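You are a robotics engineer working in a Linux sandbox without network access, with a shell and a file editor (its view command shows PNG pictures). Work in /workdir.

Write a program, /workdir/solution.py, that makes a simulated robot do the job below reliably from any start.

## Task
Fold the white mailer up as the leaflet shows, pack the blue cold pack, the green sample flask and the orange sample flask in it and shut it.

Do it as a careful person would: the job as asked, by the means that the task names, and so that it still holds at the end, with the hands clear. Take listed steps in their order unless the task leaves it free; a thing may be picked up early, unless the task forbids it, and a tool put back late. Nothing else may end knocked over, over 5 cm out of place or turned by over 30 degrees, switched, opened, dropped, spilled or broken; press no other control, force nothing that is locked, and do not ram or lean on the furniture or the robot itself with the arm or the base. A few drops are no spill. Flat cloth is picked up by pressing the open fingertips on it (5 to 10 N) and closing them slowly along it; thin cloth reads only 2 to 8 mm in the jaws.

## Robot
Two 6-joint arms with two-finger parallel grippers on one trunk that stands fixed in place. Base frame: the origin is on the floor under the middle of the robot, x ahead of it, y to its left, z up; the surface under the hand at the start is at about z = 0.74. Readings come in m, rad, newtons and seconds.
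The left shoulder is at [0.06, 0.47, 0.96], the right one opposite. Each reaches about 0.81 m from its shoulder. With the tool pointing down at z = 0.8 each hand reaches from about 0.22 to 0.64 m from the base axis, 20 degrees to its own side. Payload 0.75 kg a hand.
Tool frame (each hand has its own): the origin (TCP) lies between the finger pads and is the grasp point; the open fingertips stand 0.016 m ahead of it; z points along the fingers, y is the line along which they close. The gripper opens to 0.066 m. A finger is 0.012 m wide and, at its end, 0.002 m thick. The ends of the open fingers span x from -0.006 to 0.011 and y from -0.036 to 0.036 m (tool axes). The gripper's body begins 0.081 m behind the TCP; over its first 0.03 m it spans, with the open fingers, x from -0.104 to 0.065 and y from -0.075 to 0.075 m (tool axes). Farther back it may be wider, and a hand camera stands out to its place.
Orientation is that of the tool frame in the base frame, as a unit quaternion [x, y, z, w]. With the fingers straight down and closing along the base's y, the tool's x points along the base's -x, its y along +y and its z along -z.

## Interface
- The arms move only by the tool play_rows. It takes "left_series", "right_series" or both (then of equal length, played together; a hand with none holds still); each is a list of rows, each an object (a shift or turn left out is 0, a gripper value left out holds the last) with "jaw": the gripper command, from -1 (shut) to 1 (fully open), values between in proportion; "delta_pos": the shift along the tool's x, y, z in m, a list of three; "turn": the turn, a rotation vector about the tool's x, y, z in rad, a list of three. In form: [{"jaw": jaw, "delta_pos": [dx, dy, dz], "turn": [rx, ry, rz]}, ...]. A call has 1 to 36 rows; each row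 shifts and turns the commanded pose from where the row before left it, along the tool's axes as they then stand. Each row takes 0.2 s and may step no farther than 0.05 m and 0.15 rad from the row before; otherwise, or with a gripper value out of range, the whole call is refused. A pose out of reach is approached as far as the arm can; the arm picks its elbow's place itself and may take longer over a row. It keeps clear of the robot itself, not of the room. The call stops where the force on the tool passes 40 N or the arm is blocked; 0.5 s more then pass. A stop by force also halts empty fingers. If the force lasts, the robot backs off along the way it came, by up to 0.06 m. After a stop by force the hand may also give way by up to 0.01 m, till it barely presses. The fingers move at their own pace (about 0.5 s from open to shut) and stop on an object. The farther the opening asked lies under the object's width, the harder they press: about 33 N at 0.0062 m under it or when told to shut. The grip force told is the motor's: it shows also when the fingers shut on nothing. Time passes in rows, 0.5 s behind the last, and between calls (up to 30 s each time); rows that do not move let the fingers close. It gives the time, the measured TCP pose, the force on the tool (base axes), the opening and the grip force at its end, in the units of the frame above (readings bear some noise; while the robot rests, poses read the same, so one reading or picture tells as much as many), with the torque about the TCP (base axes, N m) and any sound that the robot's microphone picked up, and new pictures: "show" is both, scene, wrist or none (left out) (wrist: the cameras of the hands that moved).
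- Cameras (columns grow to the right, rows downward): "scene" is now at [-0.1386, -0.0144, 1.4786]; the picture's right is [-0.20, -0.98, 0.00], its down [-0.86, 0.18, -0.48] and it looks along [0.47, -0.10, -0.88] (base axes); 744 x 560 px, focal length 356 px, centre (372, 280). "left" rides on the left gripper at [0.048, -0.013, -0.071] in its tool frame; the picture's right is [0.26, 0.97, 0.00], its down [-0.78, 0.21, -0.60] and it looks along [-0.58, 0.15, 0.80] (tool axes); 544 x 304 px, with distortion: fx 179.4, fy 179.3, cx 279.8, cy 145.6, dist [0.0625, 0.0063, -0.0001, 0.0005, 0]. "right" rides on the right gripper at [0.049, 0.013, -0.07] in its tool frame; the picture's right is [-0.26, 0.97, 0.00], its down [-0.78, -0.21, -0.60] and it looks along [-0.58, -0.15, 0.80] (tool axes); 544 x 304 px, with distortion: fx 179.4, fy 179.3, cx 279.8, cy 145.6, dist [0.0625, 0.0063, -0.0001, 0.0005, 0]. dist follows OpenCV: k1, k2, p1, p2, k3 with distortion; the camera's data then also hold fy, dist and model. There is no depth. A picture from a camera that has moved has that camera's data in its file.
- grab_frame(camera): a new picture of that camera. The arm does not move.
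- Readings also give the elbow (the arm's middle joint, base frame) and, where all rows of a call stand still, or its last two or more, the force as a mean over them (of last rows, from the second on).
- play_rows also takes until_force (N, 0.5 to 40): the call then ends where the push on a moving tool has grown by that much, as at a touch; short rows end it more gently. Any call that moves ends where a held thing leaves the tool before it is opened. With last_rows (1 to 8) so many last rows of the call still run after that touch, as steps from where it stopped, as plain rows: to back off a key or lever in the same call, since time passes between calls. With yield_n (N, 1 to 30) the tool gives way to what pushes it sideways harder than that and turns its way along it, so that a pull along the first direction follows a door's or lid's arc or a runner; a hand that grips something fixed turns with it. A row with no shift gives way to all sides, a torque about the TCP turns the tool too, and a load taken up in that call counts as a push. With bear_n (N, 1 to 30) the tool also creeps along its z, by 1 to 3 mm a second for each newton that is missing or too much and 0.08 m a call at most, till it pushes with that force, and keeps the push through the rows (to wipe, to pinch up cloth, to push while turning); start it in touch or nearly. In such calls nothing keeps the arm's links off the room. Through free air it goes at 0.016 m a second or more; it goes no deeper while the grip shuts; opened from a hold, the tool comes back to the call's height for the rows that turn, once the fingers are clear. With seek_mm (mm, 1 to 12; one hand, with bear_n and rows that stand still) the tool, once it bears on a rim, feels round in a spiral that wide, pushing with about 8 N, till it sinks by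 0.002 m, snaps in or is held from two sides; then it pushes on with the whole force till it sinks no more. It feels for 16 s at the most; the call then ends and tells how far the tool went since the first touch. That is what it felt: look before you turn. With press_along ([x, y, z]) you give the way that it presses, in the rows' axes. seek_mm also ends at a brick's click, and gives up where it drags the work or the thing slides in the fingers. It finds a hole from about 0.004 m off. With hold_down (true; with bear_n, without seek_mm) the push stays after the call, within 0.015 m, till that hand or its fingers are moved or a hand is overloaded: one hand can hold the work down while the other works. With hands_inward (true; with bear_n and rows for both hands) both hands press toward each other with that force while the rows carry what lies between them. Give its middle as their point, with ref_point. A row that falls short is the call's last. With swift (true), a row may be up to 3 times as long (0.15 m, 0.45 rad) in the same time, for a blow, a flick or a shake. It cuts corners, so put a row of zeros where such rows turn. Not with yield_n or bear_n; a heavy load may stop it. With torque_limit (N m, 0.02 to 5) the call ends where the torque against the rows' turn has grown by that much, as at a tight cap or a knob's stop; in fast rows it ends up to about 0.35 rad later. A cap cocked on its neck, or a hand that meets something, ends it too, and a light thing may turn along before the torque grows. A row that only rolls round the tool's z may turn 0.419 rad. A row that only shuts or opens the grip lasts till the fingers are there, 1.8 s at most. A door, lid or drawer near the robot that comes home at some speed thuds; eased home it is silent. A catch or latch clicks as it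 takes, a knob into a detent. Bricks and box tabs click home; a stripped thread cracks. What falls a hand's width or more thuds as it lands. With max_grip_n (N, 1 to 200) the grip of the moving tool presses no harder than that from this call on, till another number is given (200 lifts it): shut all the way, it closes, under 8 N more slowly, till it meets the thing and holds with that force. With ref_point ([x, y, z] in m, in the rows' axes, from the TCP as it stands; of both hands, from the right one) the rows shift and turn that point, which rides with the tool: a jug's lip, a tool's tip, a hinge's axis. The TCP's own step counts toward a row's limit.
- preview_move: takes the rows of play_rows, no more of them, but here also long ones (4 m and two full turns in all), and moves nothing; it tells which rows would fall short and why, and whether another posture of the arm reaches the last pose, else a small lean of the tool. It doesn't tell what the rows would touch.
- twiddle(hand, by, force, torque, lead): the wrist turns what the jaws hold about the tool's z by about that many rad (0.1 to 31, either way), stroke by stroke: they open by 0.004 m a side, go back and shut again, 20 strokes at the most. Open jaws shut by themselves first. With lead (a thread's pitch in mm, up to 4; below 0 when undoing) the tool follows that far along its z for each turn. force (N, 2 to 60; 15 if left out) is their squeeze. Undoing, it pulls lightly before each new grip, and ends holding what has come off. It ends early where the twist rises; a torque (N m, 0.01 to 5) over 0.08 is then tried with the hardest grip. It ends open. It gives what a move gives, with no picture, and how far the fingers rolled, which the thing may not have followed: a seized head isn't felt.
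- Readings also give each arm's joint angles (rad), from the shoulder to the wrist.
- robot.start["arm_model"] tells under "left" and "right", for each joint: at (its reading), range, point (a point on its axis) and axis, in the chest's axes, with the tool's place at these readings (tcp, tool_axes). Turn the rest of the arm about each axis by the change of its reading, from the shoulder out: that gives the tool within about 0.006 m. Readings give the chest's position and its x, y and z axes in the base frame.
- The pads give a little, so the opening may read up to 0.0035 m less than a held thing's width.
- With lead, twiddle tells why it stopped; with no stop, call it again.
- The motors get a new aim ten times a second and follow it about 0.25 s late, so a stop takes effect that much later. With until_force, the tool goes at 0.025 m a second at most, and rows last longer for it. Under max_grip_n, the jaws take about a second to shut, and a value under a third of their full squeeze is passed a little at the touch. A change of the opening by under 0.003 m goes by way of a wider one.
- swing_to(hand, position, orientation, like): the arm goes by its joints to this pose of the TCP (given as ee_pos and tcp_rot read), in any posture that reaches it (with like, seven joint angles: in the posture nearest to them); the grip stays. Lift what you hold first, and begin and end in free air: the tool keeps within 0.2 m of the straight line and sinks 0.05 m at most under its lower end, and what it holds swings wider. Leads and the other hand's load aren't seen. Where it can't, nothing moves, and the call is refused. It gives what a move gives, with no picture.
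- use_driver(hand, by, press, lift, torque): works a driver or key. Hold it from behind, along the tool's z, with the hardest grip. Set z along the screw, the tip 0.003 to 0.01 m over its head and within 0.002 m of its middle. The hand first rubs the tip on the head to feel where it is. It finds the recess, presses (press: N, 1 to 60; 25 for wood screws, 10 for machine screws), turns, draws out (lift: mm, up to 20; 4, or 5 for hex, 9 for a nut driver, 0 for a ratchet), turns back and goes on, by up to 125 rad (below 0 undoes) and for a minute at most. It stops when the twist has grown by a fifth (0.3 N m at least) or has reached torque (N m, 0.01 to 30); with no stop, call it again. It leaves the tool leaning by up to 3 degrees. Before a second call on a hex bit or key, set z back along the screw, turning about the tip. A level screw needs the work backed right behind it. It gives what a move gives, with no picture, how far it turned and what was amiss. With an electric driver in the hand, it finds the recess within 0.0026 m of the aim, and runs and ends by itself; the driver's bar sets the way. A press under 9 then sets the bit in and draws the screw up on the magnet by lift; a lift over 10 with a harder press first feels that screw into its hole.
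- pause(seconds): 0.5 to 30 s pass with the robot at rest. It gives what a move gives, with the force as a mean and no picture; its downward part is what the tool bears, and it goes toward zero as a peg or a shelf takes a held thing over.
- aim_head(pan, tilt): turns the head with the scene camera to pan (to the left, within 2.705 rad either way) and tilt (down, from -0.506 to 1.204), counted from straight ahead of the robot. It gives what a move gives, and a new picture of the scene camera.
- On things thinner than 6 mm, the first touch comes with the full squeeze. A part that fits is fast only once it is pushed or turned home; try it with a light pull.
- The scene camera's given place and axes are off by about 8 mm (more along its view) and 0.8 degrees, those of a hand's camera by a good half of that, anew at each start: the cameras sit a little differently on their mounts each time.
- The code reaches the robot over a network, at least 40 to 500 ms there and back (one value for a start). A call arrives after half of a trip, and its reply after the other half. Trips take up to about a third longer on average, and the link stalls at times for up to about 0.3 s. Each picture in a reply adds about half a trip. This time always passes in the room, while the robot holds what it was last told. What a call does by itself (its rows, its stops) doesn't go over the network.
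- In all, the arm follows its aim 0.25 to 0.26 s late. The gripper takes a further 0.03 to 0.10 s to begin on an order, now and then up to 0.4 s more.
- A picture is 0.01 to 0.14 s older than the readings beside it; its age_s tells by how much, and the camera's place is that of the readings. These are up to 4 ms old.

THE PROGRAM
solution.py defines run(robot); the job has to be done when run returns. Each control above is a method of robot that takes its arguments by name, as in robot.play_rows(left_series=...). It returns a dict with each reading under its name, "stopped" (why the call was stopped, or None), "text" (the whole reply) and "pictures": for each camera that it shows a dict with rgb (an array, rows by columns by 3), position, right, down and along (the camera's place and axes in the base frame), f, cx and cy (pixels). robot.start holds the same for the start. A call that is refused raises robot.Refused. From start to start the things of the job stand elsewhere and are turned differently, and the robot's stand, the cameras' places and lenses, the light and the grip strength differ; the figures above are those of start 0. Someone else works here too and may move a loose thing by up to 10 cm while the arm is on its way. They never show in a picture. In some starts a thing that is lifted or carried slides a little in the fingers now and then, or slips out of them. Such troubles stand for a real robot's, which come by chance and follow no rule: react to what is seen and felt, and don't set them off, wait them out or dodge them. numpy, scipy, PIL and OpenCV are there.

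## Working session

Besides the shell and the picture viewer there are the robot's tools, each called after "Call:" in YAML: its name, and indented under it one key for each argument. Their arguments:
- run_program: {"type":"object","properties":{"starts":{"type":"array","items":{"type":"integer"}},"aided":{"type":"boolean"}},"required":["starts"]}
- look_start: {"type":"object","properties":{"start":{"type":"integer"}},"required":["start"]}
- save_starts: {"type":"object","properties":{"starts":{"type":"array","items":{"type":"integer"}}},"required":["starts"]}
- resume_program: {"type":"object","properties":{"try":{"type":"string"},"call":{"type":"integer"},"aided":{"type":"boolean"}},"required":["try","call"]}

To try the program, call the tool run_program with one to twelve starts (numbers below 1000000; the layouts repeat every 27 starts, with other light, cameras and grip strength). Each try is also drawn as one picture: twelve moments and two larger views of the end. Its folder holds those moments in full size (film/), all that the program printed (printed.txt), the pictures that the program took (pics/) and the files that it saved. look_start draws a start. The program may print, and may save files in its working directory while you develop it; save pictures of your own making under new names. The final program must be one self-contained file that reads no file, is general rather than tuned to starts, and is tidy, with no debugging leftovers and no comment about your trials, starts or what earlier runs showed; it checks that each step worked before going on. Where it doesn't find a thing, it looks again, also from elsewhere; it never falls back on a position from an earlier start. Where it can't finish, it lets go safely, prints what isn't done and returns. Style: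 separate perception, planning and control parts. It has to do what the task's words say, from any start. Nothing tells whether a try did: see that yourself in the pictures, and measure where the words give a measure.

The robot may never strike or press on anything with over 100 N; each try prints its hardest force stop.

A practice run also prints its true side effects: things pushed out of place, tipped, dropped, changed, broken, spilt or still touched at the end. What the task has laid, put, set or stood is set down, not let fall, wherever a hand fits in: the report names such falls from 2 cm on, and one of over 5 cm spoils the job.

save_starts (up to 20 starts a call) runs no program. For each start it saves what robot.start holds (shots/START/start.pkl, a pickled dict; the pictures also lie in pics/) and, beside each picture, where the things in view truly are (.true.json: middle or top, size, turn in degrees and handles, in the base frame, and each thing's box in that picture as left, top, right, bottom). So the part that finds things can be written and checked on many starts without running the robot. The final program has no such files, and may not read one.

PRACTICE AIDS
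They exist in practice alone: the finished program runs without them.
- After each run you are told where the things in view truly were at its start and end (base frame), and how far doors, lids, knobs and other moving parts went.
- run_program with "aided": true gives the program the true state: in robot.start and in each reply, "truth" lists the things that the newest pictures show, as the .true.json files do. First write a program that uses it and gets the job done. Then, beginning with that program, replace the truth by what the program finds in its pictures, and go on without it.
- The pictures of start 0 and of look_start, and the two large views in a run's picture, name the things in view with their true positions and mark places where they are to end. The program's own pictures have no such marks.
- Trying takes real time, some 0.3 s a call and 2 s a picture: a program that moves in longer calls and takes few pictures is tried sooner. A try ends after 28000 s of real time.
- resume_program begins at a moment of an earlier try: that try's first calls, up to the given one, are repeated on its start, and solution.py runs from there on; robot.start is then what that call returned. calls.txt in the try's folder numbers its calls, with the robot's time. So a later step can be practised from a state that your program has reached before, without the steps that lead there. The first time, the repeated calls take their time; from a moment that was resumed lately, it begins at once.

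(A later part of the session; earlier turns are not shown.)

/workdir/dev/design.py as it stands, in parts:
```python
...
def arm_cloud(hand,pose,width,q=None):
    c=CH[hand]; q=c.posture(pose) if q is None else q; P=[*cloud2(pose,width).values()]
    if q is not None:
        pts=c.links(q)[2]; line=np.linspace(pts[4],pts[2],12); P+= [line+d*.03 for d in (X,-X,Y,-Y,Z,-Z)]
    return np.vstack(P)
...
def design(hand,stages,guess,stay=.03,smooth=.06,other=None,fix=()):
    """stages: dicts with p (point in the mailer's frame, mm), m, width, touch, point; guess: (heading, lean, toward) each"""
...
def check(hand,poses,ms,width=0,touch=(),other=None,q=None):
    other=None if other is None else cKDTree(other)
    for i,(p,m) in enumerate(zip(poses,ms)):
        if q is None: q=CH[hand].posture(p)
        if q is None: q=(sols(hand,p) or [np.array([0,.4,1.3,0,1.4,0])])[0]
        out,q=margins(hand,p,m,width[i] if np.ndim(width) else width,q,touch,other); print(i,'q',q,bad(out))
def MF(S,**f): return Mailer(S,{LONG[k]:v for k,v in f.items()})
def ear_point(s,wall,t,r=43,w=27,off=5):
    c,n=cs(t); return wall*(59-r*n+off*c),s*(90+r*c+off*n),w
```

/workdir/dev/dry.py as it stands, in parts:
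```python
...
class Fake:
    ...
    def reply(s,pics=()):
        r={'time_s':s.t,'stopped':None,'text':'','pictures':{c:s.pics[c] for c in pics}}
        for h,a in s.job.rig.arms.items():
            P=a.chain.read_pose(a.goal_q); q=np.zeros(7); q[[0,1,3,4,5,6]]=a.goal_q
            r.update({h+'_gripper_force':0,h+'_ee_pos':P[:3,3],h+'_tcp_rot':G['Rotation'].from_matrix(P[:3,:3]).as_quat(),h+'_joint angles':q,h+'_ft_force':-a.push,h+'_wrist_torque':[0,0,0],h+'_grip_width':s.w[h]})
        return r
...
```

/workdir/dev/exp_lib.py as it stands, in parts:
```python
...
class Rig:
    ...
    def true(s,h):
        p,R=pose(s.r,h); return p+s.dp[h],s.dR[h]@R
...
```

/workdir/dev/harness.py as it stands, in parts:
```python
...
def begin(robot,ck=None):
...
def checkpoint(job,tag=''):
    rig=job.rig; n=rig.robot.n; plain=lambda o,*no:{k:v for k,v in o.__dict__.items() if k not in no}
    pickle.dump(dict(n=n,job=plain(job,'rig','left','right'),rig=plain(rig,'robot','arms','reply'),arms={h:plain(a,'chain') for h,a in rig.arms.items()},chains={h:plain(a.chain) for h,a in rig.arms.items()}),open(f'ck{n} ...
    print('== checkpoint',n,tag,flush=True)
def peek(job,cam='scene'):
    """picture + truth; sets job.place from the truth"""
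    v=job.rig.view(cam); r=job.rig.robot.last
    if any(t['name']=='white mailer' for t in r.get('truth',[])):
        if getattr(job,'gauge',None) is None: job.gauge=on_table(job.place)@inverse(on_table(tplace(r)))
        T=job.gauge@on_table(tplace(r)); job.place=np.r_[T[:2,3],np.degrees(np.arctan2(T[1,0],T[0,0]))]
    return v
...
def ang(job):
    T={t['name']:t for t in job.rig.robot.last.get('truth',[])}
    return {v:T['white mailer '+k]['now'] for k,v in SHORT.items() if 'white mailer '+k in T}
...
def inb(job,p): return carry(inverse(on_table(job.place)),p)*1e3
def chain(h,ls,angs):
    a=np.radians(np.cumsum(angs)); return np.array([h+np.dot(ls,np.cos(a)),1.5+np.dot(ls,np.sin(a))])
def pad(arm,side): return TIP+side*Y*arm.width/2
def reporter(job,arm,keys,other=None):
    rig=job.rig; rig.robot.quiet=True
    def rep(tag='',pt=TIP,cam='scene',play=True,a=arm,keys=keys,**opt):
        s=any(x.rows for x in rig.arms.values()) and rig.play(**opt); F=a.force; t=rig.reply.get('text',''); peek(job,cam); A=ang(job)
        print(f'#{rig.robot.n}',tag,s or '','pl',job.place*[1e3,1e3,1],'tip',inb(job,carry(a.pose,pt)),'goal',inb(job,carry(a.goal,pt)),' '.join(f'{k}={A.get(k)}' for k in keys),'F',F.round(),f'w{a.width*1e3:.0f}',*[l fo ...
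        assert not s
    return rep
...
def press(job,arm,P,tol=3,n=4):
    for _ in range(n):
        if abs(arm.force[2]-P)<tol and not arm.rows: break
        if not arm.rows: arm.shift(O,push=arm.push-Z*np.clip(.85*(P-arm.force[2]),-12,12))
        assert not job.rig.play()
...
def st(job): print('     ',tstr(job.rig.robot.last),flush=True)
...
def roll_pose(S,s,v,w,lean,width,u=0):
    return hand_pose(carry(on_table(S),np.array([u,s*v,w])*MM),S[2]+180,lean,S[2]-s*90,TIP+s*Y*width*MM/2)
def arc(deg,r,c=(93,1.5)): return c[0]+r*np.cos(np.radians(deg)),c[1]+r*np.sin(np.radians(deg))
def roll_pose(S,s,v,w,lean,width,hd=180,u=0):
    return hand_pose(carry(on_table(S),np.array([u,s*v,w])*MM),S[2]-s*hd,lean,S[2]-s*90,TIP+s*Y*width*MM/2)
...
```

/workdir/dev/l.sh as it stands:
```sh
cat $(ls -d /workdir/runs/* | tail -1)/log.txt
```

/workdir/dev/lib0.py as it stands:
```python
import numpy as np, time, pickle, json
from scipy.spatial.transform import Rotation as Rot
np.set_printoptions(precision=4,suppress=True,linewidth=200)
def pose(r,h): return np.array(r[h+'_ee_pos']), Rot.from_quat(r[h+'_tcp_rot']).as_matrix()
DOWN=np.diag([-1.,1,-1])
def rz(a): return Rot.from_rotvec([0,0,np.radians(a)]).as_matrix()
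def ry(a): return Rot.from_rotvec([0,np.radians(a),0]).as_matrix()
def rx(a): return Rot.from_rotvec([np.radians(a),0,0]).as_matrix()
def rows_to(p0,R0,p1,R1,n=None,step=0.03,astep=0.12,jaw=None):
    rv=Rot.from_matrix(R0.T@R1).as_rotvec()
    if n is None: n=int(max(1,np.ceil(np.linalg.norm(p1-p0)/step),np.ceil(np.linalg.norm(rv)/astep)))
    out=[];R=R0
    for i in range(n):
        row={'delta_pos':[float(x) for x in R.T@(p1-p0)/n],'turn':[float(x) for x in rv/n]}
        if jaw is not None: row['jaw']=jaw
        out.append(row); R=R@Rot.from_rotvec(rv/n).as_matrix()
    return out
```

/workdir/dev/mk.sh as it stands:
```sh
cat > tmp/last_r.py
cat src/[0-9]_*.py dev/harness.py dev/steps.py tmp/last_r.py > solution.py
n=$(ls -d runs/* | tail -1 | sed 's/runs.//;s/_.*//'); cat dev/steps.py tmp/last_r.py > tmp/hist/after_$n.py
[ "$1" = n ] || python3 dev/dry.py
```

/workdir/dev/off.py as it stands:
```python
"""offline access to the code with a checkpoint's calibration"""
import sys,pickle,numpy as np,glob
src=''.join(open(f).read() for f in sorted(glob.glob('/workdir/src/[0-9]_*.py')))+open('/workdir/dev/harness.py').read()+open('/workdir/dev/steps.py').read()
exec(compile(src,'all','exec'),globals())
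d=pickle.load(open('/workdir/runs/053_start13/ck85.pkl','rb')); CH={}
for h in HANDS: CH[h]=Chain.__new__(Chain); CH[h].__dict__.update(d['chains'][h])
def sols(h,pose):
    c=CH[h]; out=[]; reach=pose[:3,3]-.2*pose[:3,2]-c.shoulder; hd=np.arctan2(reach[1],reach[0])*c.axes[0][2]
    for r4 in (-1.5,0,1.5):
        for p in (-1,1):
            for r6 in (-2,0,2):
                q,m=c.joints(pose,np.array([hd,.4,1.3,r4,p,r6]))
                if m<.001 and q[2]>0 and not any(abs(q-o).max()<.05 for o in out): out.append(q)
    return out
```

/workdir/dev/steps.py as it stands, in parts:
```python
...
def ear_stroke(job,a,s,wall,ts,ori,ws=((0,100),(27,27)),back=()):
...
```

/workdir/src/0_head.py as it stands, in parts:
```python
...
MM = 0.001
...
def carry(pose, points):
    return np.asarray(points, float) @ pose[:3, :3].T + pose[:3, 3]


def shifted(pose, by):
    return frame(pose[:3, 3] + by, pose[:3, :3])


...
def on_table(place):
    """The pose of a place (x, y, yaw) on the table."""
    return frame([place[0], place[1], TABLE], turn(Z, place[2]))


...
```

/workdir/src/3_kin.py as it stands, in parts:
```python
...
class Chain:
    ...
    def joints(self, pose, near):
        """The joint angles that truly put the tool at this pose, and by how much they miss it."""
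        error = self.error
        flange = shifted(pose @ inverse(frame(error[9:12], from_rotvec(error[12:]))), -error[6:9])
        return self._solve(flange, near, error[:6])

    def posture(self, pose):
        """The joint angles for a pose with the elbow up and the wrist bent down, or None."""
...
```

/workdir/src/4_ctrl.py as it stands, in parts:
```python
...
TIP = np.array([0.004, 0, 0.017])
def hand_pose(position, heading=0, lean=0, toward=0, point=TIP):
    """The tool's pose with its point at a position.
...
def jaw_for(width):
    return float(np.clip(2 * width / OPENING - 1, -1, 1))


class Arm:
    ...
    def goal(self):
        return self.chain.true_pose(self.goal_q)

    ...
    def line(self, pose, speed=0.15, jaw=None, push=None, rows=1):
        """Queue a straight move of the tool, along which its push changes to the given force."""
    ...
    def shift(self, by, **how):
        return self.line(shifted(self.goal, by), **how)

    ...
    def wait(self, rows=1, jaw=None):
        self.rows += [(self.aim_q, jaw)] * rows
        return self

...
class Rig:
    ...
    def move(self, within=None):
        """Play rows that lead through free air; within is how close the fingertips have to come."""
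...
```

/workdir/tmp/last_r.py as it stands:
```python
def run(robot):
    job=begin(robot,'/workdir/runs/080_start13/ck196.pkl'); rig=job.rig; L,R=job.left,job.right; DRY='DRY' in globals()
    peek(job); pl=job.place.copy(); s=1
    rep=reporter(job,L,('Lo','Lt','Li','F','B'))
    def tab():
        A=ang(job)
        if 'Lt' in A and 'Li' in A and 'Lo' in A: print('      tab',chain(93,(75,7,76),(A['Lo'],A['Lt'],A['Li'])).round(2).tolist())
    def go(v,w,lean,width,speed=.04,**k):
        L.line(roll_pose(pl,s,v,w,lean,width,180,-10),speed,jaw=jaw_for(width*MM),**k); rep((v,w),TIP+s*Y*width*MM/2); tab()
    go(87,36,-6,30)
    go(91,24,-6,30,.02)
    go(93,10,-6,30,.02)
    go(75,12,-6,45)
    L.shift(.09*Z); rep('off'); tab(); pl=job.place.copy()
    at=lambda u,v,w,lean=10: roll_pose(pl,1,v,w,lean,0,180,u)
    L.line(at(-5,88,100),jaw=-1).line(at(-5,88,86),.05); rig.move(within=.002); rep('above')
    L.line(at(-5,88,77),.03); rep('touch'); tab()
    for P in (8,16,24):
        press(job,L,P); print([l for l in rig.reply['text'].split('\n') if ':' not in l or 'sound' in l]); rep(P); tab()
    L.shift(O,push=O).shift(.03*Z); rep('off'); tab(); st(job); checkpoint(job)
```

```bash
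cd /workdir; cat > tmp/r.py <<'E'
def run(robot):
    job=begin(robot,'/workdir/runs/080_start13/ck196.pkl'); rig=job.rig; L,R=job.left,job.right; DRY='DRY' in globals()
    peek(job); pl=job.place.copy(); s=1
    rep=reporter(job,L,('Lo','Lt','Li','F','B'))
    def tab():
        A=ang(job)
        if 'Lt' in A and 'Li' in A and 'Lo' in A: print('      tab',chain(93,(75,7,76),(A['Lo'],A['Lt'],A['Li'])).round(2).tolist(),L.width*1e3,rig.reply['left_gripper_force'],inb(job,carry(L.pose,pad(L,1))))
    def go(v,w,lean,width,speed=.04,**k):
        L.line(roll_pose(pl,s,v,w,lean,width,180,-10),speed,jaw=jaw_for(width*MM),**k); rep((v,w),TIP+s*Y*width*MM/2); tab()
    go(74,32,-4,60)
    L.wait(6,jaw=-1); rep('push',max_grip_n=2); tab()
    L.wait(6,jaw=-1); rep('push',max_grip_n=3); tab()
    L.shift(-.01*Z,speed=.015); rep('down'); tab()
    L.shift(-.01*Z,speed=.015); rep('down'); tab()
    L.wait(2,jaw=1).shift(.09*Z); rep('off',max_grip_n=200); tab(); pl=job.place.copy()
    at=lambda u,v,w,lean=10: roll_pose(pl,1,v,w,lean,0,180,u)
    L.line(at(-5,88,100),jaw=-1).line(at(-5,88,86),.05); rig.move(within=.002); rep('above')
    L.line(at(-5,88,77),.03); rep('touch'); tab()
    for P in (8,16,24):
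        press(job,L,P); print([l for l in rig.reply['text'].split('\n') if ':' not in l or 'sound' in l]); rep(P); tab()
    L.shift(O,push=O).shift(.03*Z); rep('off'); tab(); st(job); checkpoint(job)
E
sh dev/mk.sh < tmp/r.py
```

```text
dry ok, sim s 16
```

Call:
resume_program:
  try: "080_start13"
  call: 196
  aided: true

```text
start 13: the program ran to its end; ended at 289 s after 28 calls; force stops 0; side effects: sample box front is still touched; picture: runs/083_start13/film.png
truly, at the start (base frame, m): white mailer middle [0.295, -0.243, 0.741], turned -92.0 degrees; blue cold pack middle [0.355, 0.093, 0.748], turned 11.0 degrees; white mailer inside top [0.299, -0.243, 0.743], turned -92.0 degrees; green sample flask middle [0.508, -0.024, 0.749], turned -65.0 degrees; orange sample flask middle [0.545, -0.453, 0.749], turned -124.0 degrees; white mailer right back ear middle [0.386, -0.362, 0.741], turned to 0.0 degrees (shut 90.0, open 0.0); white mailer right lid wing middle [0.482, -0.359, 0.741], turned to 0.0 degrees (shut 90.0, open 0.0); white mailer left inner wall middle [0.303, -0.031, 0.741], turned to 0.0 degrees (shut 90.0, open 0.0); white mailer left wall top middle [0.301, -0.071, 0.741], turned to 0.0 degrees (shut 90.0, open 0.0); white mailer left outer wall middle [0.3, -0.112, 0.741], turned to -0.0 degrees (shut 90.0, open 0.0); white mailer right wall top middle [0.289, -0.414, 0.741], turned to 0.0 degrees (shut 90.0, open 0.0); white mailer right outer wall middle [0.291, -0.374, 0.741], turned to -0.0 degrees (shut 90.0, open 0.0); white mailer right inner wall middle [0.288, -0.455, 0.741], turned to 0.0 degrees (shut 90.0, open 0.0); white mailer back wall middle [0.392, -0.246, 0.741], turned to -0.0 degrees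 (shut 90.0, open 0.0); white mailer lid middle [0.487, -0.249, 0.741], turned to -0.0 degrees (shut 90.0, open 0.0); white mailer left front ear middle [0.204, -0.123, 0.741], turned to -0.0 degrees (shut 90.0, open 0.0)
truly, at the end (base frame, m): white mailer middle [0.307, -0.122, 0.741], turned -89.0 degrees; blue cold pack middle [0.315, 0.128, 0.748], turned 24.0 degrees; white mailer inside top [0.311, -0.122, 0.743], turned -89.0 degrees; orange sample flask middle [0.54, -0.388, 0.749], turned -125.0 degrees; white mailer left wall top middle [0.305, -0.032, 0.817], turned to 86.7 degrees (shut 90.0, open 0.0); white mailer right front ear middle [0.251, -0.24, 0.778], turned to 0.3 degrees (shut 90.0, open 0.0); white mailer front wall middle [0.248, -0.123, 0.779], turned to 90.3 degrees (shut 90.0, open 0.0); white mailer left lid wing middle [0.372, -0.011, 0.873], turned to 8.9 degrees (shut 90.0, open 0.0); white mailer left inner wall middle [0.305, -0.036, 0.78], turned to 92.7 degrees (shut 90.0, open 0.0); white mailer left outer wall middle [0.305, -0.029, 0.779], turned to 89.6 degrees (shut 90.0, open 0.0); white mailer left back ear middle [0.34, -0.031, 0.779], turned to 89.5 degrees (shut 90.0, open 0.0); white mailer right outer wall middle [0.31, -0.253, 0.742], turned to 0.4 degrees (shut 90.0, open 0.0); white mailer lid middle [0.379, -0.121, 0.873], turned to -4.9 degrees (shut 90.0, open 0.0); white mailer right wall top middle [0.311, -0.294, 0.742], turned to 0.2 degrees (shut 90.0, open 0.0); white mailer back wall middle [0.368, -0.121, 0.779], turned to 86.7 degrees (shut 90.0, open 0.0); white mailer right back ear middle [0.382, -0.234, 0.777], turned to -25.5 degrees (shut 90.0, open 0.0)
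truly, parts that move: white mailer right back ear turns from 90 (shut) to 0 (open) degrees: 0 at the start, -25.5 to 0 on the way, -25.5 at the end; white mailer right lid wing turns from 90 (shut) to 0 (open) degrees: 0 at the start, -1 to 0 on the way, -0.9 at the end; white mailer left inner wall turns from 90 (shut) to 0 (open) degrees: 0 at the start, 0 to 110.7 on the way, 92.7 at the end; white mailer left wall top turns from 90 (shut) to 0 (open) degrees: 0 at the start, 0 to 86.7 on the way, 86.7 at the end; white mailer left outer wall turns from 90 (shut) to 0 (open) degrees: -0 at the start, -0 to 90 on the way, 89.6 at the end; white mailer right wall top turns from 90 (shut) to 0 (open) degrees: 0 at the start, 0 to 0.2 on the way, 0.2 at the end; white mailer right outer wall turns from 90 (shut) to 0 (open) degrees: -0 at the start, -0 to 0.5 on the way, 0.4 at the end; white mailer right inner wall turns from 90 (shut) to 0 (open) degrees: 0 at the start, 0 to 0.1 on the way, 0 at the end
```

```bash
cd /workdir; sh dev/l.sh | cut -c1-260
```

```text
#197 t0 grab scene base [0.309, -0.124, 0.741] yaw 0 tilt 0 | F=90 B=87 RBe=-26 Lo=90 Lt=69 Li=110 Ro=0 lid=-5 Rw=-1 
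#199 (74, 32)  pl [ 314.4 -122.3    0.1] tip [-10.7  73.5  33.9] goal [-10.  74.  32.] Lo=89.9 Lt=69.3 Li=109.6 F=90.4 B=86.7 F [ 2. -5.  0.] w60
      tab [85.0, 3.0] 59.6 0.0 [-10.7  73.7  33.9]
#201 push  pl [ 313.2 -121.3    1. ] tip [-10.7 102.2  34.5] goal [ -7.1 103.1  34.1] Lo=89.9 Lt=69.1 Li=109.9 F=90.4 B=86.7 F [-5.  8. -1.] w35
      tab [85.14, 3.02] 35.1 1.4 [-11.   84.7  33.3]
#203 push  pl [ 313.2 -121.1    1. ] tip [-11.3 100.   33.7] goal [ -7.1 102.9  34.1] Lo=89.8 Lt=75.4 Li=104.8 F=90.3 B=86.7 F [ 1. -4. -1.] w29
      tab [86.49, 2.29] 29.1 2.4 [-11.6  85.5  32.8]
#205 down  pl [ 313.2 -120.7    1.2] tip [-10.7  97.5  28.2] goal [ -6.9 102.5  24.1] Lo=89.8 Lt=78.9 Li=101.4 F=90.3 B=86.7 F [-5.  9.  3.] w24
      tab [86.53, 1.87] 24.400000000000002 2.3 [-10.9  85.3  27.5]
#207 down  pl [ 312.4 -120.3    1.2] tip [-10.8  94.5  20. ] goal [ -5.9 102.1  14.1] Lo=89.7 Lt=80.7 Li=99.5 F=90.3 B=86.7 F [ 1. -4.  4.] w18 heard: click, click
      tab [86.36, 1.67] 18.4 2.0 [-11.1  85.3  19.6]
#209 off  pl [ 312.4 -120.3    1.2] tip [-11.3 101.2 100.7] goal [ -5.9 102.1 104.1] Lo=89.7 Lt=80.7 Li=98.7 F=90.3 B=86.7 F [-2. -1. -6.] w66
      tab [85.3, 1.68] 66.0 0.1 [-12.   68.3  98.3]
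#212 above  pl [ 312.4 -120.3    1.2] tip [-5.1 88.3 86.2] goal [-5. 88. 86.] Lo=89.7 Lt=80.7 Li=98.7 F=90.3 B=86.7 F [-4.  5.  1.] w0
#214 touch  pl [ 312.4 -120.3    1.2] tip [-4.5 87.1 78.5] goal [-5. 88. 77.] Lo=89.7 Lt=80.7 Li=98.7 F=90.3 B=86.7 F [ 0. -1.  3.] w0
      tab [85.3, 1.68] 0.0 25.4 [-4.5 87.1 78.5]
[]
#216 8  pl [ 312.4 -120.3    1.2] tip [-4.8 87.4 77.8] goal [-5. 88. 77.] Lo=89.7 Lt=80.7 Li=98.7 F=90.3 B=86.7 F [-4.  6.  6.] w0
      tab [85.3, 1.68] 0.0 25.5 [-4.8 87.4 77.8]
[]
#218 16  pl [ 312.4 -120.3    1.2] tip [-4.8 87.5 77.7] goal [-5. 88. 77.] Lo=89.7 Lt=80.7 Li=98.7 F=90.3 B=86.7 F [ 1. -4. 14.] w0
      tab [85.3, 1.68] 0.0 25.6 [-4.8 87.5 77.7]
[]
#222 24  pl [ 312.4 -120.3    1.2] tip [-4.6 87.9 77.3] goal [-5. 88. 77.] Lo=89.6 Lt=85.9 Li=93.5 F=90.3 B=86.7 F [-1. -2. 23.] w0
      tab [85.22, 1.06] 0.0 26.0 [-4.6 87.9 77.3]
#224 off  pl [ 312.4 -120.3    1.2] tip [ -4.8  89.3 103.6] goal [ -5.  88. 107.] Lo=89.6 Lt=86.7 Li=92.7 F=90.3 B=86.7 F [-0. -1. -5.] w0
      tab [85.21, 0.96] 0.0 25.4 [ -4.8  89.3 103.6]
      base [0.307, -0.122, 0.741] yaw 1 tilt 0 | F=90 B=87 RBe=-26 Lo=90 Lt=87 Li=93 lid=-5 Lw=9 Rw=-1
== checkpoint 224 
```

```bash
cd /workdir
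cat >> dev/steps.py <<'E'
S4=np.array([.32,-.10,0])
def wall_hold(S,s=1,w=48,u=-12): return hand_pose(carry(on_table(S),np.array([u,s*89.5,w])*MM),S[2]+180)
def do_ears(job,a,s):
    ear_stroke(job,a,s,1,(-55,20,98),lambda t:(-95,49,np.interp(t,(0,50),(-96,-90))),back=(60,))
    ear_stroke(job,a,s,1,(25,100,152),lambda t:(-158,34,-42),((55,100),(42,30)),back=(120,80))
    ear_stroke(job,a,s,-1,(-35,90,158),lambda t:(-90,np.interp(t,(60,140),(32,38)),-90),back=(120,80))
E
cat > tmp/r.py <<'E'
def run(robot):
    job=begin(robot,'/workdir/runs/083_start13/ck224.pkl'); rig=job.rig; L,R=job.left,job.right; DRY='DRY' in globals()
    peek(job); rep=reporter(job,L,('Lo','Lt','Li','F','B'))
    L.line(wall_hold(job.place,w=100),jaw=jaw_for(.04)).line(wall_hold(job.place),.08); rig.move(within=.002)
    L.wait(3,jaw=-1); rep('pinch',max_grip_n=20)
    R.shift(O,push=O).wait(1,jaw=jaw_for(.025)).shift(-.06*R.goal[:3,2]).shift(np.array([0,-.1,.03]),jaw=-1); rep('R off')
    L.line(shifted(wall_hold(S4),.002*Z),.08).line(wall_hold(S4),push=-5*Z); rep('moved'); st(job)
    if DRY: job.place=S4
    checkpoint(job)
    do_ears(job,R,-1); checkpoint(job)
E
sh dev/mk.sh < tmp/r.py; grep clear tmp/dry/log.txt | cut -c1-200
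```

```text
  ! singular/limit right call 241 [0.24, 0.18, 2.41, 1.17, 0.62, -3.0]
    ~~~~~~~~~~^^^^^^^^^^^^^^^^^^^^^^^^^^^^^^^^^^^^^^^^^^^^^^^^^^^^^^^^^^^^^^^^^^^^^^^^^^^^^^^^
  File "solution.py", line 1072, in ear_stroke
    a.line(shifted(f(ts[0]),.04*Z+.06*out),jaw=-1).line(f(ts[0])); rep('start')
    ~~~~~~^^^^^^^^^^^^^^^^^^^^^^^^^^^^^^^^^^^^^^^^
  File "solution.py", line 570, in line
    raise Trouble(f"the {self.hand} hand cannot reach {pose[:3, 3].round(3)}")
sol.Trouble: the right hand cannot reach [ 0.4 -0.3  0.8]

   clear 20 
   clear 98 rail/right wing 0
```

```bash
cd /workdir; cat > tmp/t.py <<'E'
exec(open('/workdir/dev/design.py').read())
base=dict(F=90,B=87,lid=-5,Lo=90,Lt=90,Li=90,LFe=90,LBe=90)
print(CH['right'].limits)
for S in (np.array([.32,-.10,0]),np.array([.32,-.06,0])):
  oth=arm_cloud('left',wall_hold(S),.009)
  ts=(-50,-15,20,60,100,130,152)
  for g0,g1 in (((95,49,96),(100,34,45)),((95,49,96),(0,34,45)),((-85,40,96),(-85,30,45))):
    print(S,g0,g1)
    stages=[dict(p=ear_point(-1,1,t,43,np.interp(t,(55,100),(30,32))),m=MF(S,**base,RBe=t+3),touch=('right back ear',),tag=t) for t in ts]
    design('right',stages,[np.array(g0)+(np.array(g1)-g0)*np.clip((t-20)/100,0,1) for t in ts],other=oth)
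E
time python3 tmp/t.py
```

```text
[[-3.05  3.05]
 [-1.82  1.22]
 [ 0.03  3.11]
 [-3.05  3.05]
 [-1.83  2.2 ]
 [-3.05  3.05]]
[ 0.32 -0.1   0.  ] (95, 49, 96) (100, 34, 45)
-50 [  95. -114.   30.] [96. 49. 93.] q [ 0.25  0.62  1.98  1.29  0.91 -2.52] f/right back ear -4; mount/right wing 5
-15 [  75. -130.   30.] [87. 51. 97.] q [ 0.2   0.61  2.03  1.26  0.99 -2.41] 
20 [  49. -132.   30.] [91. 54. 96.] q [ 0.19  0.6   2.14  1.37  1.   -2.61] 
60 [  24. -116.   30.] [95. 52. 91.] q [ 0.28  0.53  2.28  1.56  0.9  -2.85] 
100 [ 16. -87.  32.] [46. 38. 55.] q [ 0.71  0.34  2.43  2.63  0.35 -2.75] q5 21; cube/right front ear 10; mount/right wing 13
130 [ 23. -66.  32.] [34. 44. 52.] q [ 0.76  0.4   2.41  2.89  0.47 -2.76] lim 10; mount/lid 13; cube/right front ear 1; mount/right wing 8
152 [ 34. -54.  32.] [41. 49. 52.] q [ 0.76  0.45  2.4   2.95  0.6  -2.94] lim 6; rail/front 8; mount/lid 10; mount/flap 13; rail/right front ear 12; cube/right front ear -1; mount/right wing 11
[ 0.32 -0.1   0.  ] (95, 49, 96) (0, 34, 45)
-50 [  95. -114.   30.] [96. 49. 93.] q [ 0.25  0.62  1.98  1.29  0.91 -2.52] f/right back ear -4; mount/right wing 5
-15 [  75. -130.   30.] [87. 51. 97.] q [ 0.2   0.61  2.03  1.26  0.99 -2.41] 
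20 [  49. -132.   30.] [91. 54. 96.] q [ 0.19  0.6   2.14  1.37  1.   -2.61] 
60 [  24. -116.   30.] [86. 52. 92.] q [ 0.28  0.52  2.28  1.54  0.89 -2.66] 
100 [ 16. -87.  32.] [19. 37. 55.] q [ 0.71  0.33  2.41  2.55  0.31 -2.21] q5 18; mount/lid 13; cube/right front ear 11; mount/right wing 1
130 [ 23. -66.  32.] [36. 48. 53.] q [ 0.74  0.43  2.45  2.89  0.6  -2.81] lim 10; rail/front 12; cube/right front ear 0; mount/right wing 13
152 [ 34. -54.  32.] [-4. 37. 51.] q [ 0.78  0.39  2.28  2.77  0.2  -1.96] q5 12; cube/front 7; cube/right front ear 4; mount/right wing -1
[ 0.32 -0.1   0.  ] (-85, 40, 96) (-85, 30, 45)
-50 [  95. -114.   30.] [-92.  41. 104.] q [0.29 0.62 1.87 0.98 0.93 1.1 ] 
-15 [  75. -130.   30.] [-87.  43. 125.] q [0.27 0.7  1.72 0.77 1.19 1.24] 
20 [  49. -132.   30.] [-95.  28. 104.] q [0.38 0.46 2.07 0.8  0.75 1.33] f/right back ear -1; cube/right wing 4
60 [  24. -116.   30.] [-97.  34.  90.] q [0.42 0.4  2.25 1.24 0.6  0.95] 
100 [ 16. -87.  32.] [-95.  38.  56.] q [ 0.69  0.35  2.44  2.59  0.36 -0.27] rail/right front ear 13; rail/right wing 13
130 [ 23. -66.  32.] [-85.  30.  45.] q [0.82 0.35 2.28 0.96 0.01 1.28] q5 0; rail/front 13; rail/lid 13; rail/right front ear 4; rail/right wing 4
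152 [ 34. -54.  32.] [-65.  28. -11.] q [ 1.03  0.5   1.96  2.35 -0.65 -0.4 ] rail/front 6; cube/front 12; rail/lid 8; rail/right front ear 11; other 16
[ 0.32 -0.06  0.  ] (95, 49, 96) (100, 34, 45)
-50 [  95. -114.   30.] [96. 49. 93.] q [ 0.35  0.64  1.93  1.33  0.87 -2.47] f/right back ear -4; mount/right wing 5
-15 [  75. -130.   30.] [87. 51. 97.] q [ 0.3   0.63  1.99  1.33  0.94 -2.36] 
20 [  49. -132.   30.] [91. 54. 96.] q [ 0.3   0.61  2.11  1.45  0.96 -2.58] 
60 [  24. -116.   30.] [93. 52. 93.] q [ 0.4   0.55  2.21  1.59  0.86 -2.7 ] 
100 [ 16. -87.  32.] [44. 41. 58.] q [ 0.79  0.39  2.34  2.68  0.35 -2.69] q5 21; cube/right front ear 9; mount/right wing 12
130 [ 23. -66.  32.] [100.  35.  43.] q [ 0.93  0.41  2.21  0.88 -0.1  -1.77] q5 6; rail/front 10; rail/right front ear 3; other 9
152 [ 34. -54.  32.] [75. 29. -9.] q [ 1.09  0.58  1.8   2.41 -0.71 -2.88] lim 11; rail/front 4; rail/lid 9; other 2
[ 0.32 -0.06  0.  ] (95, 49, 96) (0, 34, 45)
-50 [  95. -114.   30.] [96. 49. 93.] q [ 0.35  0.64  1.93  1.33  0.87 -2.47] f/right back ear -4; mount/right wing 5
-15 [  75. -130.   30.] [87. 51. 97.] q [ 0.3   0.63  1.99  1.33  0.94 -2.36] 
20 [  49. -132.   30.] [91. 54. 96.] q [ 0.3   0.61  2.11  1.45  0.96 -2.58] 
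60 [  24. -116.   30.] [84. 51. 89.] q [ 0.42  0.53  2.25  1.7   0.82 -2.66] 
100 [ 16. -87.  32.] [38. 41. 54.] q [ 0.81  0.39  2.35  2.86  0.34 -2.74] q5 20; cube/right front ear 7; mount/right wing 12
130 [ 23. -66.  32.] [16. 59. 56.] q [ 0.8   0.56  2.4   2.93  0.88 -2.45] lim 7; rail/right front ear 13; cube/right front ear -0; mount/right wing 9; table 24
152 [ 34. -54.  32.] [-9. 47. 69.] q [ 0.7   0.5   2.23  2.3   0.53 -1.42] cube/right front ear 9; mount/right wing 1
[ 0.32 -0.06  0.  ] (-85, 40, 96) (-85, 30, 45)
-50 [  95. -114.   30.] [-92.  41. 103.] q [0.38 0.65 1.81 1.   0.9  1.18] 
-15 [  75. -130.   30.] [-89.  43. 123.] q [0.35 0.71 1.69 0.83 1.15 1.32] f/right back ear -1
20 [  49. -132.   30.] [-85.  40.  97.] q [0.39 0.52 2.09 1.2  0.76 0.81] f/right back ear -2; cube/right wing 5
60 [  24. -116.   30.] [-86.  40.  93.] q [0.48 0.47 2.18 1.35 0.67 0.73] 
100 [ 16. -87.  32.] [-44.  40.  64.] q [ 0.73  0.4   2.32  2.32  0.37 -0.83] 
130 [ 23. -66.  32.] [-77.  25.  12.] q [ 1.02  0.46  2.    2.4  -0.45 -0.2 ] rail/front 12; rail/right front ear 13; rail/right wing 13
152 [ 34. -54.  32.] [-136.   28.   22.] q [ 1.    0.47  2.01  2.29 -0.35  0.93] q5 21; rail/front 12; rail/right wing 13; other 27
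real	1m21.712s
user	1m21.423s
sys	0m0.107s
```

```bash
cd /workdir; cat > tmp/t.py <<'E'
exec(open('/workdir/dev/design.py').read())
base=dict(F=90,B=87,lid=-5,Lo=90,Lt=90,Li=90,LFe=90,LBe=90)
for S in (np.array([.32,-.08,0]),np.array([.33,-.07,-10])):
  oth=arm_cloud('left',wall_hold(S),.009); print(S,CH['left'].posture(wall_hold(S)))
  P=[];Ms=[];W=[]
  for t,lean,to,w,wd in ((-50,52,98,27,0),(-15,52,97,27,0),(20,54,95,27,0),(60,55,92,27,0),(100,58,88,26,0),(115,59,86,26,20),(130,60,85,26,42),(152,60,85,26,60)):
    P.append(hand_pose(carry(on_table(S),np.array(ear_point(-1,1,t,43,w))*MM),S[2]+to,lean,S[2]+to,TIP-Y*wd*MM/2)); Ms.append(MF(S,**base,RBe=t+3)); W.append(wd*MM)
  check('right',P,Ms,W,('right back ear',),oth)
  P=[];Ms=[]
  for t in (-35,0,45,90,125,158):
    P.append(hand_pose(carry(on_table(S),np.array(ear_point(-1,-1,t,43,27))*MM),S[2]+90,np.interp(t,(60,140),(32,38)),S[2]+90)); Ms.append(MF(S,**base,RBe=78,RFe=t+3))
  check('right',P,Ms,0,('right front ear',),oth)
  pts=[(275,40,48,0,90),(232,44,48,0,90),(*arc(30,125),44,0,100),(*arc(50,115),38,0,125),(*arc(70,100),32,0,150),(128,86,30,0,155),(108,88,25,0,180),(94,88,22,30,180),(80,87,20,34,180),(62,68,15,42,180),(50,44,8,50,180),(54,20,0,46,180),(85,40,0,12,180),(74,32,-4,60,180)]
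  check('right',[roll_pose(S,-1,v,w,l,wd,hd,-10) for v,w,l,wd,hd in pts],[MF(S,**base,RBe=90,RFe=90,Ro=90,Rt=90,Ri=90)]*len(pts),[p[3]*MM for p in pts],('right inner',),oth)
E
time python3 tmp/t.py
```

```text
[ 0.32 -0.08  0.  ] [ 1.08  0.76  1.26  0.02  1.14 -2.08]
0 q [ 0.27  0.68  1.9   1.27  0.98 -2.5 ] f/right back ear -4; mount/right wing 4
1 q [ 0.25  0.63  2.02  1.31  0.97 -2.58] mount/right wing 10
2 q [ 0.25  0.6   2.14  1.44  0.96 -2.71] mount/right wing 13
3 q [ 0.32  0.58  2.25  1.62  0.93 -2.81] 
4 q [ 0.41  0.6   2.28  1.85  0.95 -2.91] lim 9; table 22
5 q [ 0.47  0.61  2.31  1.97  0.95 -2.96] lim 6; rail/right front ear 9; rail/right wing 13; table 20
6 q [ 0.51  0.62  2.32  2.06  0.97 -2.99] lim 4; f/right front ear 3; rail/right front ear 5; rail/right wing 8; table 18
7 q [ 0.55  0.62  2.29  2.08  0.95 -2.97] lim 5; f/right front ear -1; rail/right front ear 3; rail/right wing 4; table 18
0 q [ 0.73  0.25  2.55  1.69  0.44 -2.53] f/right front ear -3; plate 2
1 q [ 0.63  0.27  2.51  1.54  0.47 -2.46] plate 14
2 q [ 0.59  0.32  2.39  1.38  0.49 -2.32] f/right front ear -5
3 q [ 0.62  0.38  2.3   1.4   0.51 -2.3 ] rail/right wing 7
4 q [ 0.67  0.41  2.27  1.53  0.52 -2.37] f/right front ear -4; rail/right wing 11
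5 q [ 0.74  0.41  2.29  1.65  0.5  -2.43] f/front -0; f/right front ear -4
0 q [-0.18  0.39  2.46  1.16  0.95 -2.84] wall 18
1 q [-0.01  0.37  2.48  1.31  0.91 -2.81] 
2 q [ 0.15  0.25  2.48  1.29  0.82 -2.78] 
3 q [ 0.35  0.13  2.42  1.13  0.72 -2.84] 
4 q [ 0.54  0.13  2.32  0.93  0.63 -2.9 ] lim 9
5 q [ 0.55  0.15  2.31  0.89  0.6  -2.95] lim 6
6 q [ 0.65  0.17  2.23  0.67  0.6  -3.05] miss -20; lim 0
7 q [ 0.68  0.19  2.21  0.56  0.6  -2.98] lim 5
8 q [ 0.72  0.22  2.16  0.48  0.62 -2.86] 
9 q [ 0.79  0.3   2.08  0.32  0.63 -2.67] 
10 q [ 0.85  0.4   1.99  0.15  0.69 -2.46] 
11 q [ 0.9   0.49  1.9  -0.    0.78 -2.3 ] other 17
12 q [ 0.87  0.42  1.94 -0.    0.81 -2.33] f/right outer 3; f/right top 1; f/right inner -4
13 q [ 0.88  0.44  1.94 -0.06  0.85 -2.28] 
[  0.33  -0.07 -10.  ] [ 1.03  0.77  1.24  0.02  1.14 -2.3 ]
0 q [ 0.29  0.61  2.07  1.51  0.87 -2.61] f/right back ear -4; mount/right wing 4
1 q [ 0.27  0.57  2.18  1.57  0.87 -2.7 ] mount/right wing 10
2 q [ 0.3   0.55  2.3   1.73  0.89 -2.84] mount/right wing 13
3 q [ 0.4   0.54  2.38  1.96  0.89 -2.95] lim 6
4 q [ 0.51  0.58  2.38  2.19  0.93 -3.03] lim 2; table 22
5 q [ 0.58  0.59  2.39  2.32  0.94 -3.05] miss -7; lim 0; rail/right front ear 9; rail/right wing 13; table 20
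6 q [ 0.63  0.6   2.39  2.4   0.96 -3.05] miss -18; lim 0; f/right front ear 3; rail/right front ear 5; rail/right wing 8; table 18
7 q [ 0.65  0.61  2.35  2.41  0.93 -3.05] miss -5; lim 0; f/right front ear -1; rail/right front ear 3; rail/right wing 4; table 18
0 q [ 0.9   0.25  2.55  2.13  0.33 -2.63] q5 20; f/right front ear -3; plate 2
1 q [ 0.79  0.26  2.54  1.95  0.36 -2.56] q5 21; plate 2
2 q [ 0.71  0.3   2.44  1.71  0.37 -2.38] f/right front ear -5
3 q [ 0.72  0.36  2.34  1.69  0.39 -2.35] rail/right wing 7
4 q [ 0.77  0.4   2.3   1.83  0.4  -2.43] f/right front ear -4; rail/right wing 11
5 q [ 0.84  0.41  2.29  1.96  0.39 -2.5 ] f/front -0; f/right front ear -4
0 q [-0.14  0.32  2.7  -1.65 -0.81  0.1 ] plate 14
1 q [ 0.08  0.31  2.68 -1.46 -0.78  0.15] 
2 q [ 0.27  0.17  2.64 -1.49 -0.65  0.26] 
3 q [ 0.48  0.05  2.53 -1.78 -0.49  0.34] 
4 q [ 0.65  0.08  2.38 -2.14 -0.41  0.41] 
5 q [ 0.66  0.11  2.37 -2.19 -0.39  0.38] 
6 q [ 0.74  0.15  2.26 -2.52 -0.42  0.33] 
7 q [ 0.76  0.17  2.23 -2.64 -0.45  0.46] 
8 q [ 0.79  0.21  2.17 -2.74 -0.48  0.58] 
9 q [ 0.84  0.3   2.08 -2.89 -0.53  0.76] lim 10
10 q [ 0.89  0.41  1.96 -3.03 -0.62  0.92] lim 1
11 q [ 0.92  0.51  1.86 -3.05 -0.74  1.04] miss -65; lim 0; other 17
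12 q [ 0.91  0.44  1.91 -3.05 -0.77  1.02] miss -66; lim 0; f/right front ear 3; f/right outer 3; f/right top 1; f/right inner -4
13 q [ 0.91  0.46  1.9  -3.05 -0.82  1.05] miss -99; lim 0
real	0m2.357s
user	0m2.121s
sys	0m0.202s
```

```bash
cd /workdir; cat > tmp/t.py <<'E'
exec(open('/workdir/dev/design.py').read())
def seq(S,P):
    c=CH['right']; q=c.posture(P[0]); Q=[]
    if q is None: return 'none'
    for p in P: q,m=c.joints(p,q); Q.append(np.r_[q,m])
    Q=np.array(Q); return f'q6 {Q[:,5].min():.2f} q5 {Q[:,4].min():.2f} q3 {Q[:,2].max():.2f} miss {Q[:,6].max()*1e3:.0f}'
for S in [np.array([x,y,yaw]) for x in (.32,.345,.37) for y in (-.1,-.06,-.02) for yaw in (0,10)]:
  A=[hand_pose(carry(on_table(S),np.array(ear_point(-1,1,t,43,w))*MM),S[2]+to,lean,S[2]+to,TIP-Y*wd*MM/2) for t,lean,to,w,wd in ((-50,52,98,27,0),(-15,52,97,27,0),(20,54,95,27,0),(60,55,92,27,0),(100,58,88,26,0),(115,59,86,26,20),(130,60,85,26,42),(152,60,85,26,60))]
  Bb=[hand_pose(carry(on_table(S),np.array(ear_point(-1,-1,t,43,27))*MM),S[2]+90,np.interp(t,(60,140),(32,38)),S[2]+90) for t in (-35,0,45,90,125,158)]
  pts=[(275,40,48,0,90),(232,44,48,0,90),(*arc(30,125),44,0,100),(*arc(50,115),38,0,125),(*arc(70,100),32,0,145),(128,86,30,0,150),(108,88,25,0,165),(94,88,22,30,170),(80,87,20,34,175),(62,68,15,42,180),(50,44,8,50,180),(54,20,0,46,180),(85,40,0,12,180),(74,32,-4,60,180)]
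  print(S,CH['left'].posture(wall_hold(S))[2].round(2),'|',seq(S,A),'|',seq(S,Bb),'|',seq(S,[roll_pose(S,-1,v,w,l,wd,hd,-10) for v,w,l,wd,hd in pts]))
E
time python3 tmp/t.py; cat tmp/lay.py | head -30; python3 - <<'E'
import json,glob
for s in range(27):
    f=glob.glob(f'/workdir/shots/{s}/pics/*scene*.true.json')[0]; T=json.load(open(f)); T=T if isinstance(T,list) else T['things']
    print(s,*[f"{t['name'].split()[0][:5]}({t['centre'][0]:.2f},{t['centre'][1]:.2f},{t['yaw']:.0f})" for t in T if t['name'] in('white mailer','blue cold pack','green sample flask','orange sample flask')])
E
```

```text
[ 0.32 -0.1   0.  ] 1.14 | q6 -3.01 q5 0.95 q3 2.35 miss 0 | q6 -2.58 q5 0.46 q3 2.60 miss 0 | q6 -2.92 q5 0.61 q3 2.48 miss 0
[ 0.32 -0.1  10.  ] 1.16 | q6 -2.87 q5 1.00 q3 2.21 miss 0 | q6 -2.48 q5 0.57 q3 2.49 miss 0 | q6 -3.05 q5 0.70 q3 2.26 miss 0
[ 0.32 -0.06  0.  ] 1.37 | q6 -2.97 q5 0.91 q3 2.28 miss 0 | q6 -2.46 q5 0.41 q3 2.50 miss 0 | q6 -2.84 q5 0.59 q3 2.48 miss 0
[ 0.32 -0.06 10.  ] 1.39 | q6 -2.82 q5 0.95 q3 2.14 miss 0 | q6 -2.37 q5 0.54 q3 2.41 miss 0 | q6 -2.94 q5 0.72 q3 2.24 miss 0
[ 0.32 -0.02  0.  ] 1.56 | q6 -2.92 q5 0.86 q3 2.20 miss 0 | q6 -2.30 q5 0.37 q3 2.39 miss 0 | q6 -2.83 q5 0.56 q3 2.48 miss 0
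[ 0.32 -0.02 10.  ] 1.58 | q6 -2.76 q5 0.90 q3 2.06 miss 0 | q6 -2.24 q5 0.51 q3 2.32 miss 0 | q6 -2.82 q5 0.72 q3 2.20 miss 0
[ 0.34 -0.1   0.  ] 1.05 | q6 -2.94 q5 0.96 q3 2.27 miss 0 | q6 -2.49 q5 0.48 q3 2.52 miss 0 | q6 -2.91 q5 0.65 q3 2.39 miss 0
[ 0.34 -0.1  10.  ] 1.07 | q6 -2.79 q5 1.00 q3 2.12 miss 0 | q6 -2.41 q5 0.61 q3 2.41 miss 0 | q6 -3.05 q5 0.74 q3 2.16 miss 2
[ 0.34 -0.06  0.  ] 1.29 | q6 -2.90 q5 0.91 q3 2.20 miss 0 | q6 -2.36 q5 0.44 q3 2.44 miss 0 | q6 -2.79 q5 0.63 q3 2.39 miss 0
[ 0.34 -0.06 10.  ] 1.32 | q6 -2.74 q5 0.96 q3 2.05 miss 0 | q6 -2.30 q5 0.57 q3 2.34 miss 0 | q6 -2.95 q5 0.76 q3 2.14 miss 0
[ 0.34 -0.02  0.  ] 1.49 | q6 -2.85 q5 0.85 q3 2.12 miss 0 | q6 -2.21 q5 0.40 q3 2.33 miss 0 | q6 -2.75 q5 0.60 q3 2.38 miss 0
[ 0.34 -0.02 10.  ] 1.51 | q6 -2.68 q5 0.91 q3 1.97 miss 0 | q6 -2.18 q5 0.54 q3 2.25 miss 0 | q6 -2.84 q5 0.76 q3 2.10 miss 0
[ 0.37 -0.1   0.  ] 0.94 | q6 -2.86 q5 0.95 q3 2.19 miss 0 | q6 -2.40 q5 0.51 q3 2.45 miss 0 | q6 -2.91 q5 0.69 q3 2.30 miss 0
[ 0.37 -0.1  10.  ] 0.98 | q6 -2.71 q5 1.01 q3 2.02 miss 0 | q6 -2.35 q5 0.64 q3 2.33 miss 0 | q6 -3.05 q5 0.79 q3 2.06 miss 3
[ 0.37 -0.06  0.  ] 1.2 | q6 -2.82 q5 0.89 q3 2.12 miss 0 | q6 -2.27 q5 0.47 q3 2.36 miss 0 | q6 -2.78 q5 0.67 q3 2.29 miss 0
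[ 0.37 -0.06 10.  ] 1.23 | q6 -2.67 q5 0.96 q3 1.96 miss 0 | q6 -2.25 q5 0.61 q3 2.26 miss 0 | q6 -2.96 q5 0.81 q3 2.04 miss 0
[ 0.37 -0.02  0.  ] 1.41 | q6 -2.77 q5 0.84 q3 2.04 miss 0 | q6 -2.12 q5 0.43 q3 2.26 miss 0 | q6 -2.68 q5 0.65 q3 2.29 miss 0
[ 0.37 -0.02 10.  ] 1.44 | q6 -2.61 q5 0.92 q3 1.88 miss 0 | q6 -2.12 q5 0.58 q3 2.17 miss 0 | q6 -2.86 q5 0.81 q3 2.00 miss 0
import json,glob,pickle,numpy as np,cv2
from PIL import Image
exec(open('dev/lib0.py').read()); exec(open('dev/flatfit.py').read())
ims=[]
for s in range(27):
    st=pickle.load(open(f'shots/{s}/start.pkl','rb')); pic=st['pictures']['scene']; c,R=campose(pic)
    X,Y=np.meshgrid(np.arange(.85,.05,-.003),np.arange(.4,-.7,-.003),indexing='ij')
    q=proj(pic,(np.stack([X,Y,X*0+.742],-1)-c)@R).astype('f4')
    im=cv2.remap(pic['rgb'],q[...,0],q[...,1],cv2.INTER_LINEAR); im=(255*(im/255.)**.7).astype('u1')
    for x in np.arange(.1,.85,.1): cv2.line(im,(0,int((.85-x)/.003)),(8,int((.85-x)/.003)),(255,255,0),1)
    for y in np.arange(-.6,.4,.1): cv2.line(im,(int((.4-y)/.003),0),(int((.4-y)/.003),8 if abs(y)>.01 else 16),(255,255,0),1)
    cv2.putText(im,str(s),(10,255),0,.7,(255,255,0),2); ims.append(im)
for k in (0,1):
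    L=ims[k*16:k*16+16]; L+=[L[0]*0]*(-len(L)%4)
    Image.fromarray(np.vstack([np.hstack(L[i:i+4]) for i in range(0,len(L),4)])).save(f'tmp/lay{k}.png')
0 white(0.27,-0.19,-103) blue(0.34,0.10,-10) green(0.44,0.02,-83) orang(0.48,-0.44,-77)
1 white(0.26,-0.19,-86) blue(0.33,0.10,13) green(0.58,0.00,-74) orang(0.47,-0.40,-113)
2 white(0.28,-0.22,-87) blue(0.35,0.09,-21) green(0.48,0.02,-100) orang(0.43,-0.48,-119)
3 white(0.25,-0.17,-104) blue(0.41,0.07,-27) green(0.53,0.01,-95) orang(0.57,-0.42,-91)
4 white(0.28,-0.23,-76) blue(0.41,0.10,-18) green(0.52,0.03,-53) orang(0.43,-0.42,-99)
5 white(0.25,-0.19,-78) blue(0.40,0.07,-16) green(0.59,0.01,-73) orang(0.44,-0.40,-132)
6 white(0.26,-0.20,-91) blue(0.35,0.10,-2) green(0.52,0.02,-88) orang(0.41,-0.42,-76)
7 white(0.26,-0.21,-109) blue(0.34,0.11,8) green(0.53,-0.07,-98) orang(0.52,-0.45,-75)
8 white(0.32,-0.19,-90) blue(0.40,0.08,-8) green(0.53,0.05,-84) orang(0.60,-0.40,-77)
9 white(0.30,-0.21,-81) blue(0.39,0.09,-21) green(0.51,0.05,-105) orang(0.44,-0.45,-114)
10 white(0.27,-0.20,-111) blue(0.40,0.10,-4) green(0.52,-0.02,-99) orang(0.52,-0.48,-129)
11 white(0.28,-0.20,-80) blue(0.35,0.09,-22) green(0.46,0.06,-54) orang(0.50,-0.42,-112)
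12 white(0.28,-0.23,-101) blue(0.41,0.09,28) green(0.54,0.03,-93) orang(0.54,-0.46,-80)
13 white(0.29,-0.24,-92) blue(0.35,0.09,11) green(0.51,-0.02,-65) orang(0.55,-0.45,-124)
14 white(0.30,-0.21,-90) blue(0.38,0.10,-3) green(0.51,0.03,-82) orang(0.56,-0.47,-121)
15 white(0.26,-0.21,-75) blue(0.41,0.07,-23) green(0.59,0.00,-82) orang(0.56,-0.40,-108)
16 white(0.28,-0.19,-74) blue(0.41,0.11,-11) green(0.51,0.04,-74) orang(0.50,-0.39,-79)
17 white(0.28,-0.23,-82) blue(0.44,0.11,-2) green(0.55,-0.03,-50) orang(0.42,-0.46,-93)
18 white(0.29,-0.20,-80) blue(0.38,0.08,-4) green(0.54,0.04,-108) orang(0.47,-0.38,-78)
19 white(0.26,-0.17,-79) blue(0.35,0.09,-25) green(0.57,0.03,-102) orang(0.47,-0.42,-99)
20 white(0.28,-0.20,-111) blue(0.38,0.09,5) green(0.52,0.01,-105) orang(0.53,-0.48,-72)
21 white(0.27,-0.23,-94) blue(0.36,0.09,-22) green(0.53,0.01,-87) orang(0.41,-0.45,-103)
22 white(0.26,-0.20,-101) blue(0.40,0.10,-4) green(0.59,-0.07,-67) orang(0.58,-0.46,-131)
23 white(0.29,-0.22,-101) blue(0.39,0.08,-4) green(0.56,0.02,-99) orang(0.56,-0.44,-111)
24 white(0.26,-0.21,-85) blue(0.42,0.09,29) green(0.61,-0.04,-76) orang(0.42,-0.44,-63)
25 white(0.28,-0.24,-109) blue(0.38,0.10,1) green(0.47,-0.01,-90) orang(0.56,-0.48,-68)
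26 white(0.32,-0.25,-88) blue(0.36,0.11,9) green(0.44,-0.04,-82) orang(0.56,-0.47,-74)
real	0m1.933s
user	0m2.028s
sys	0m0.107s
```

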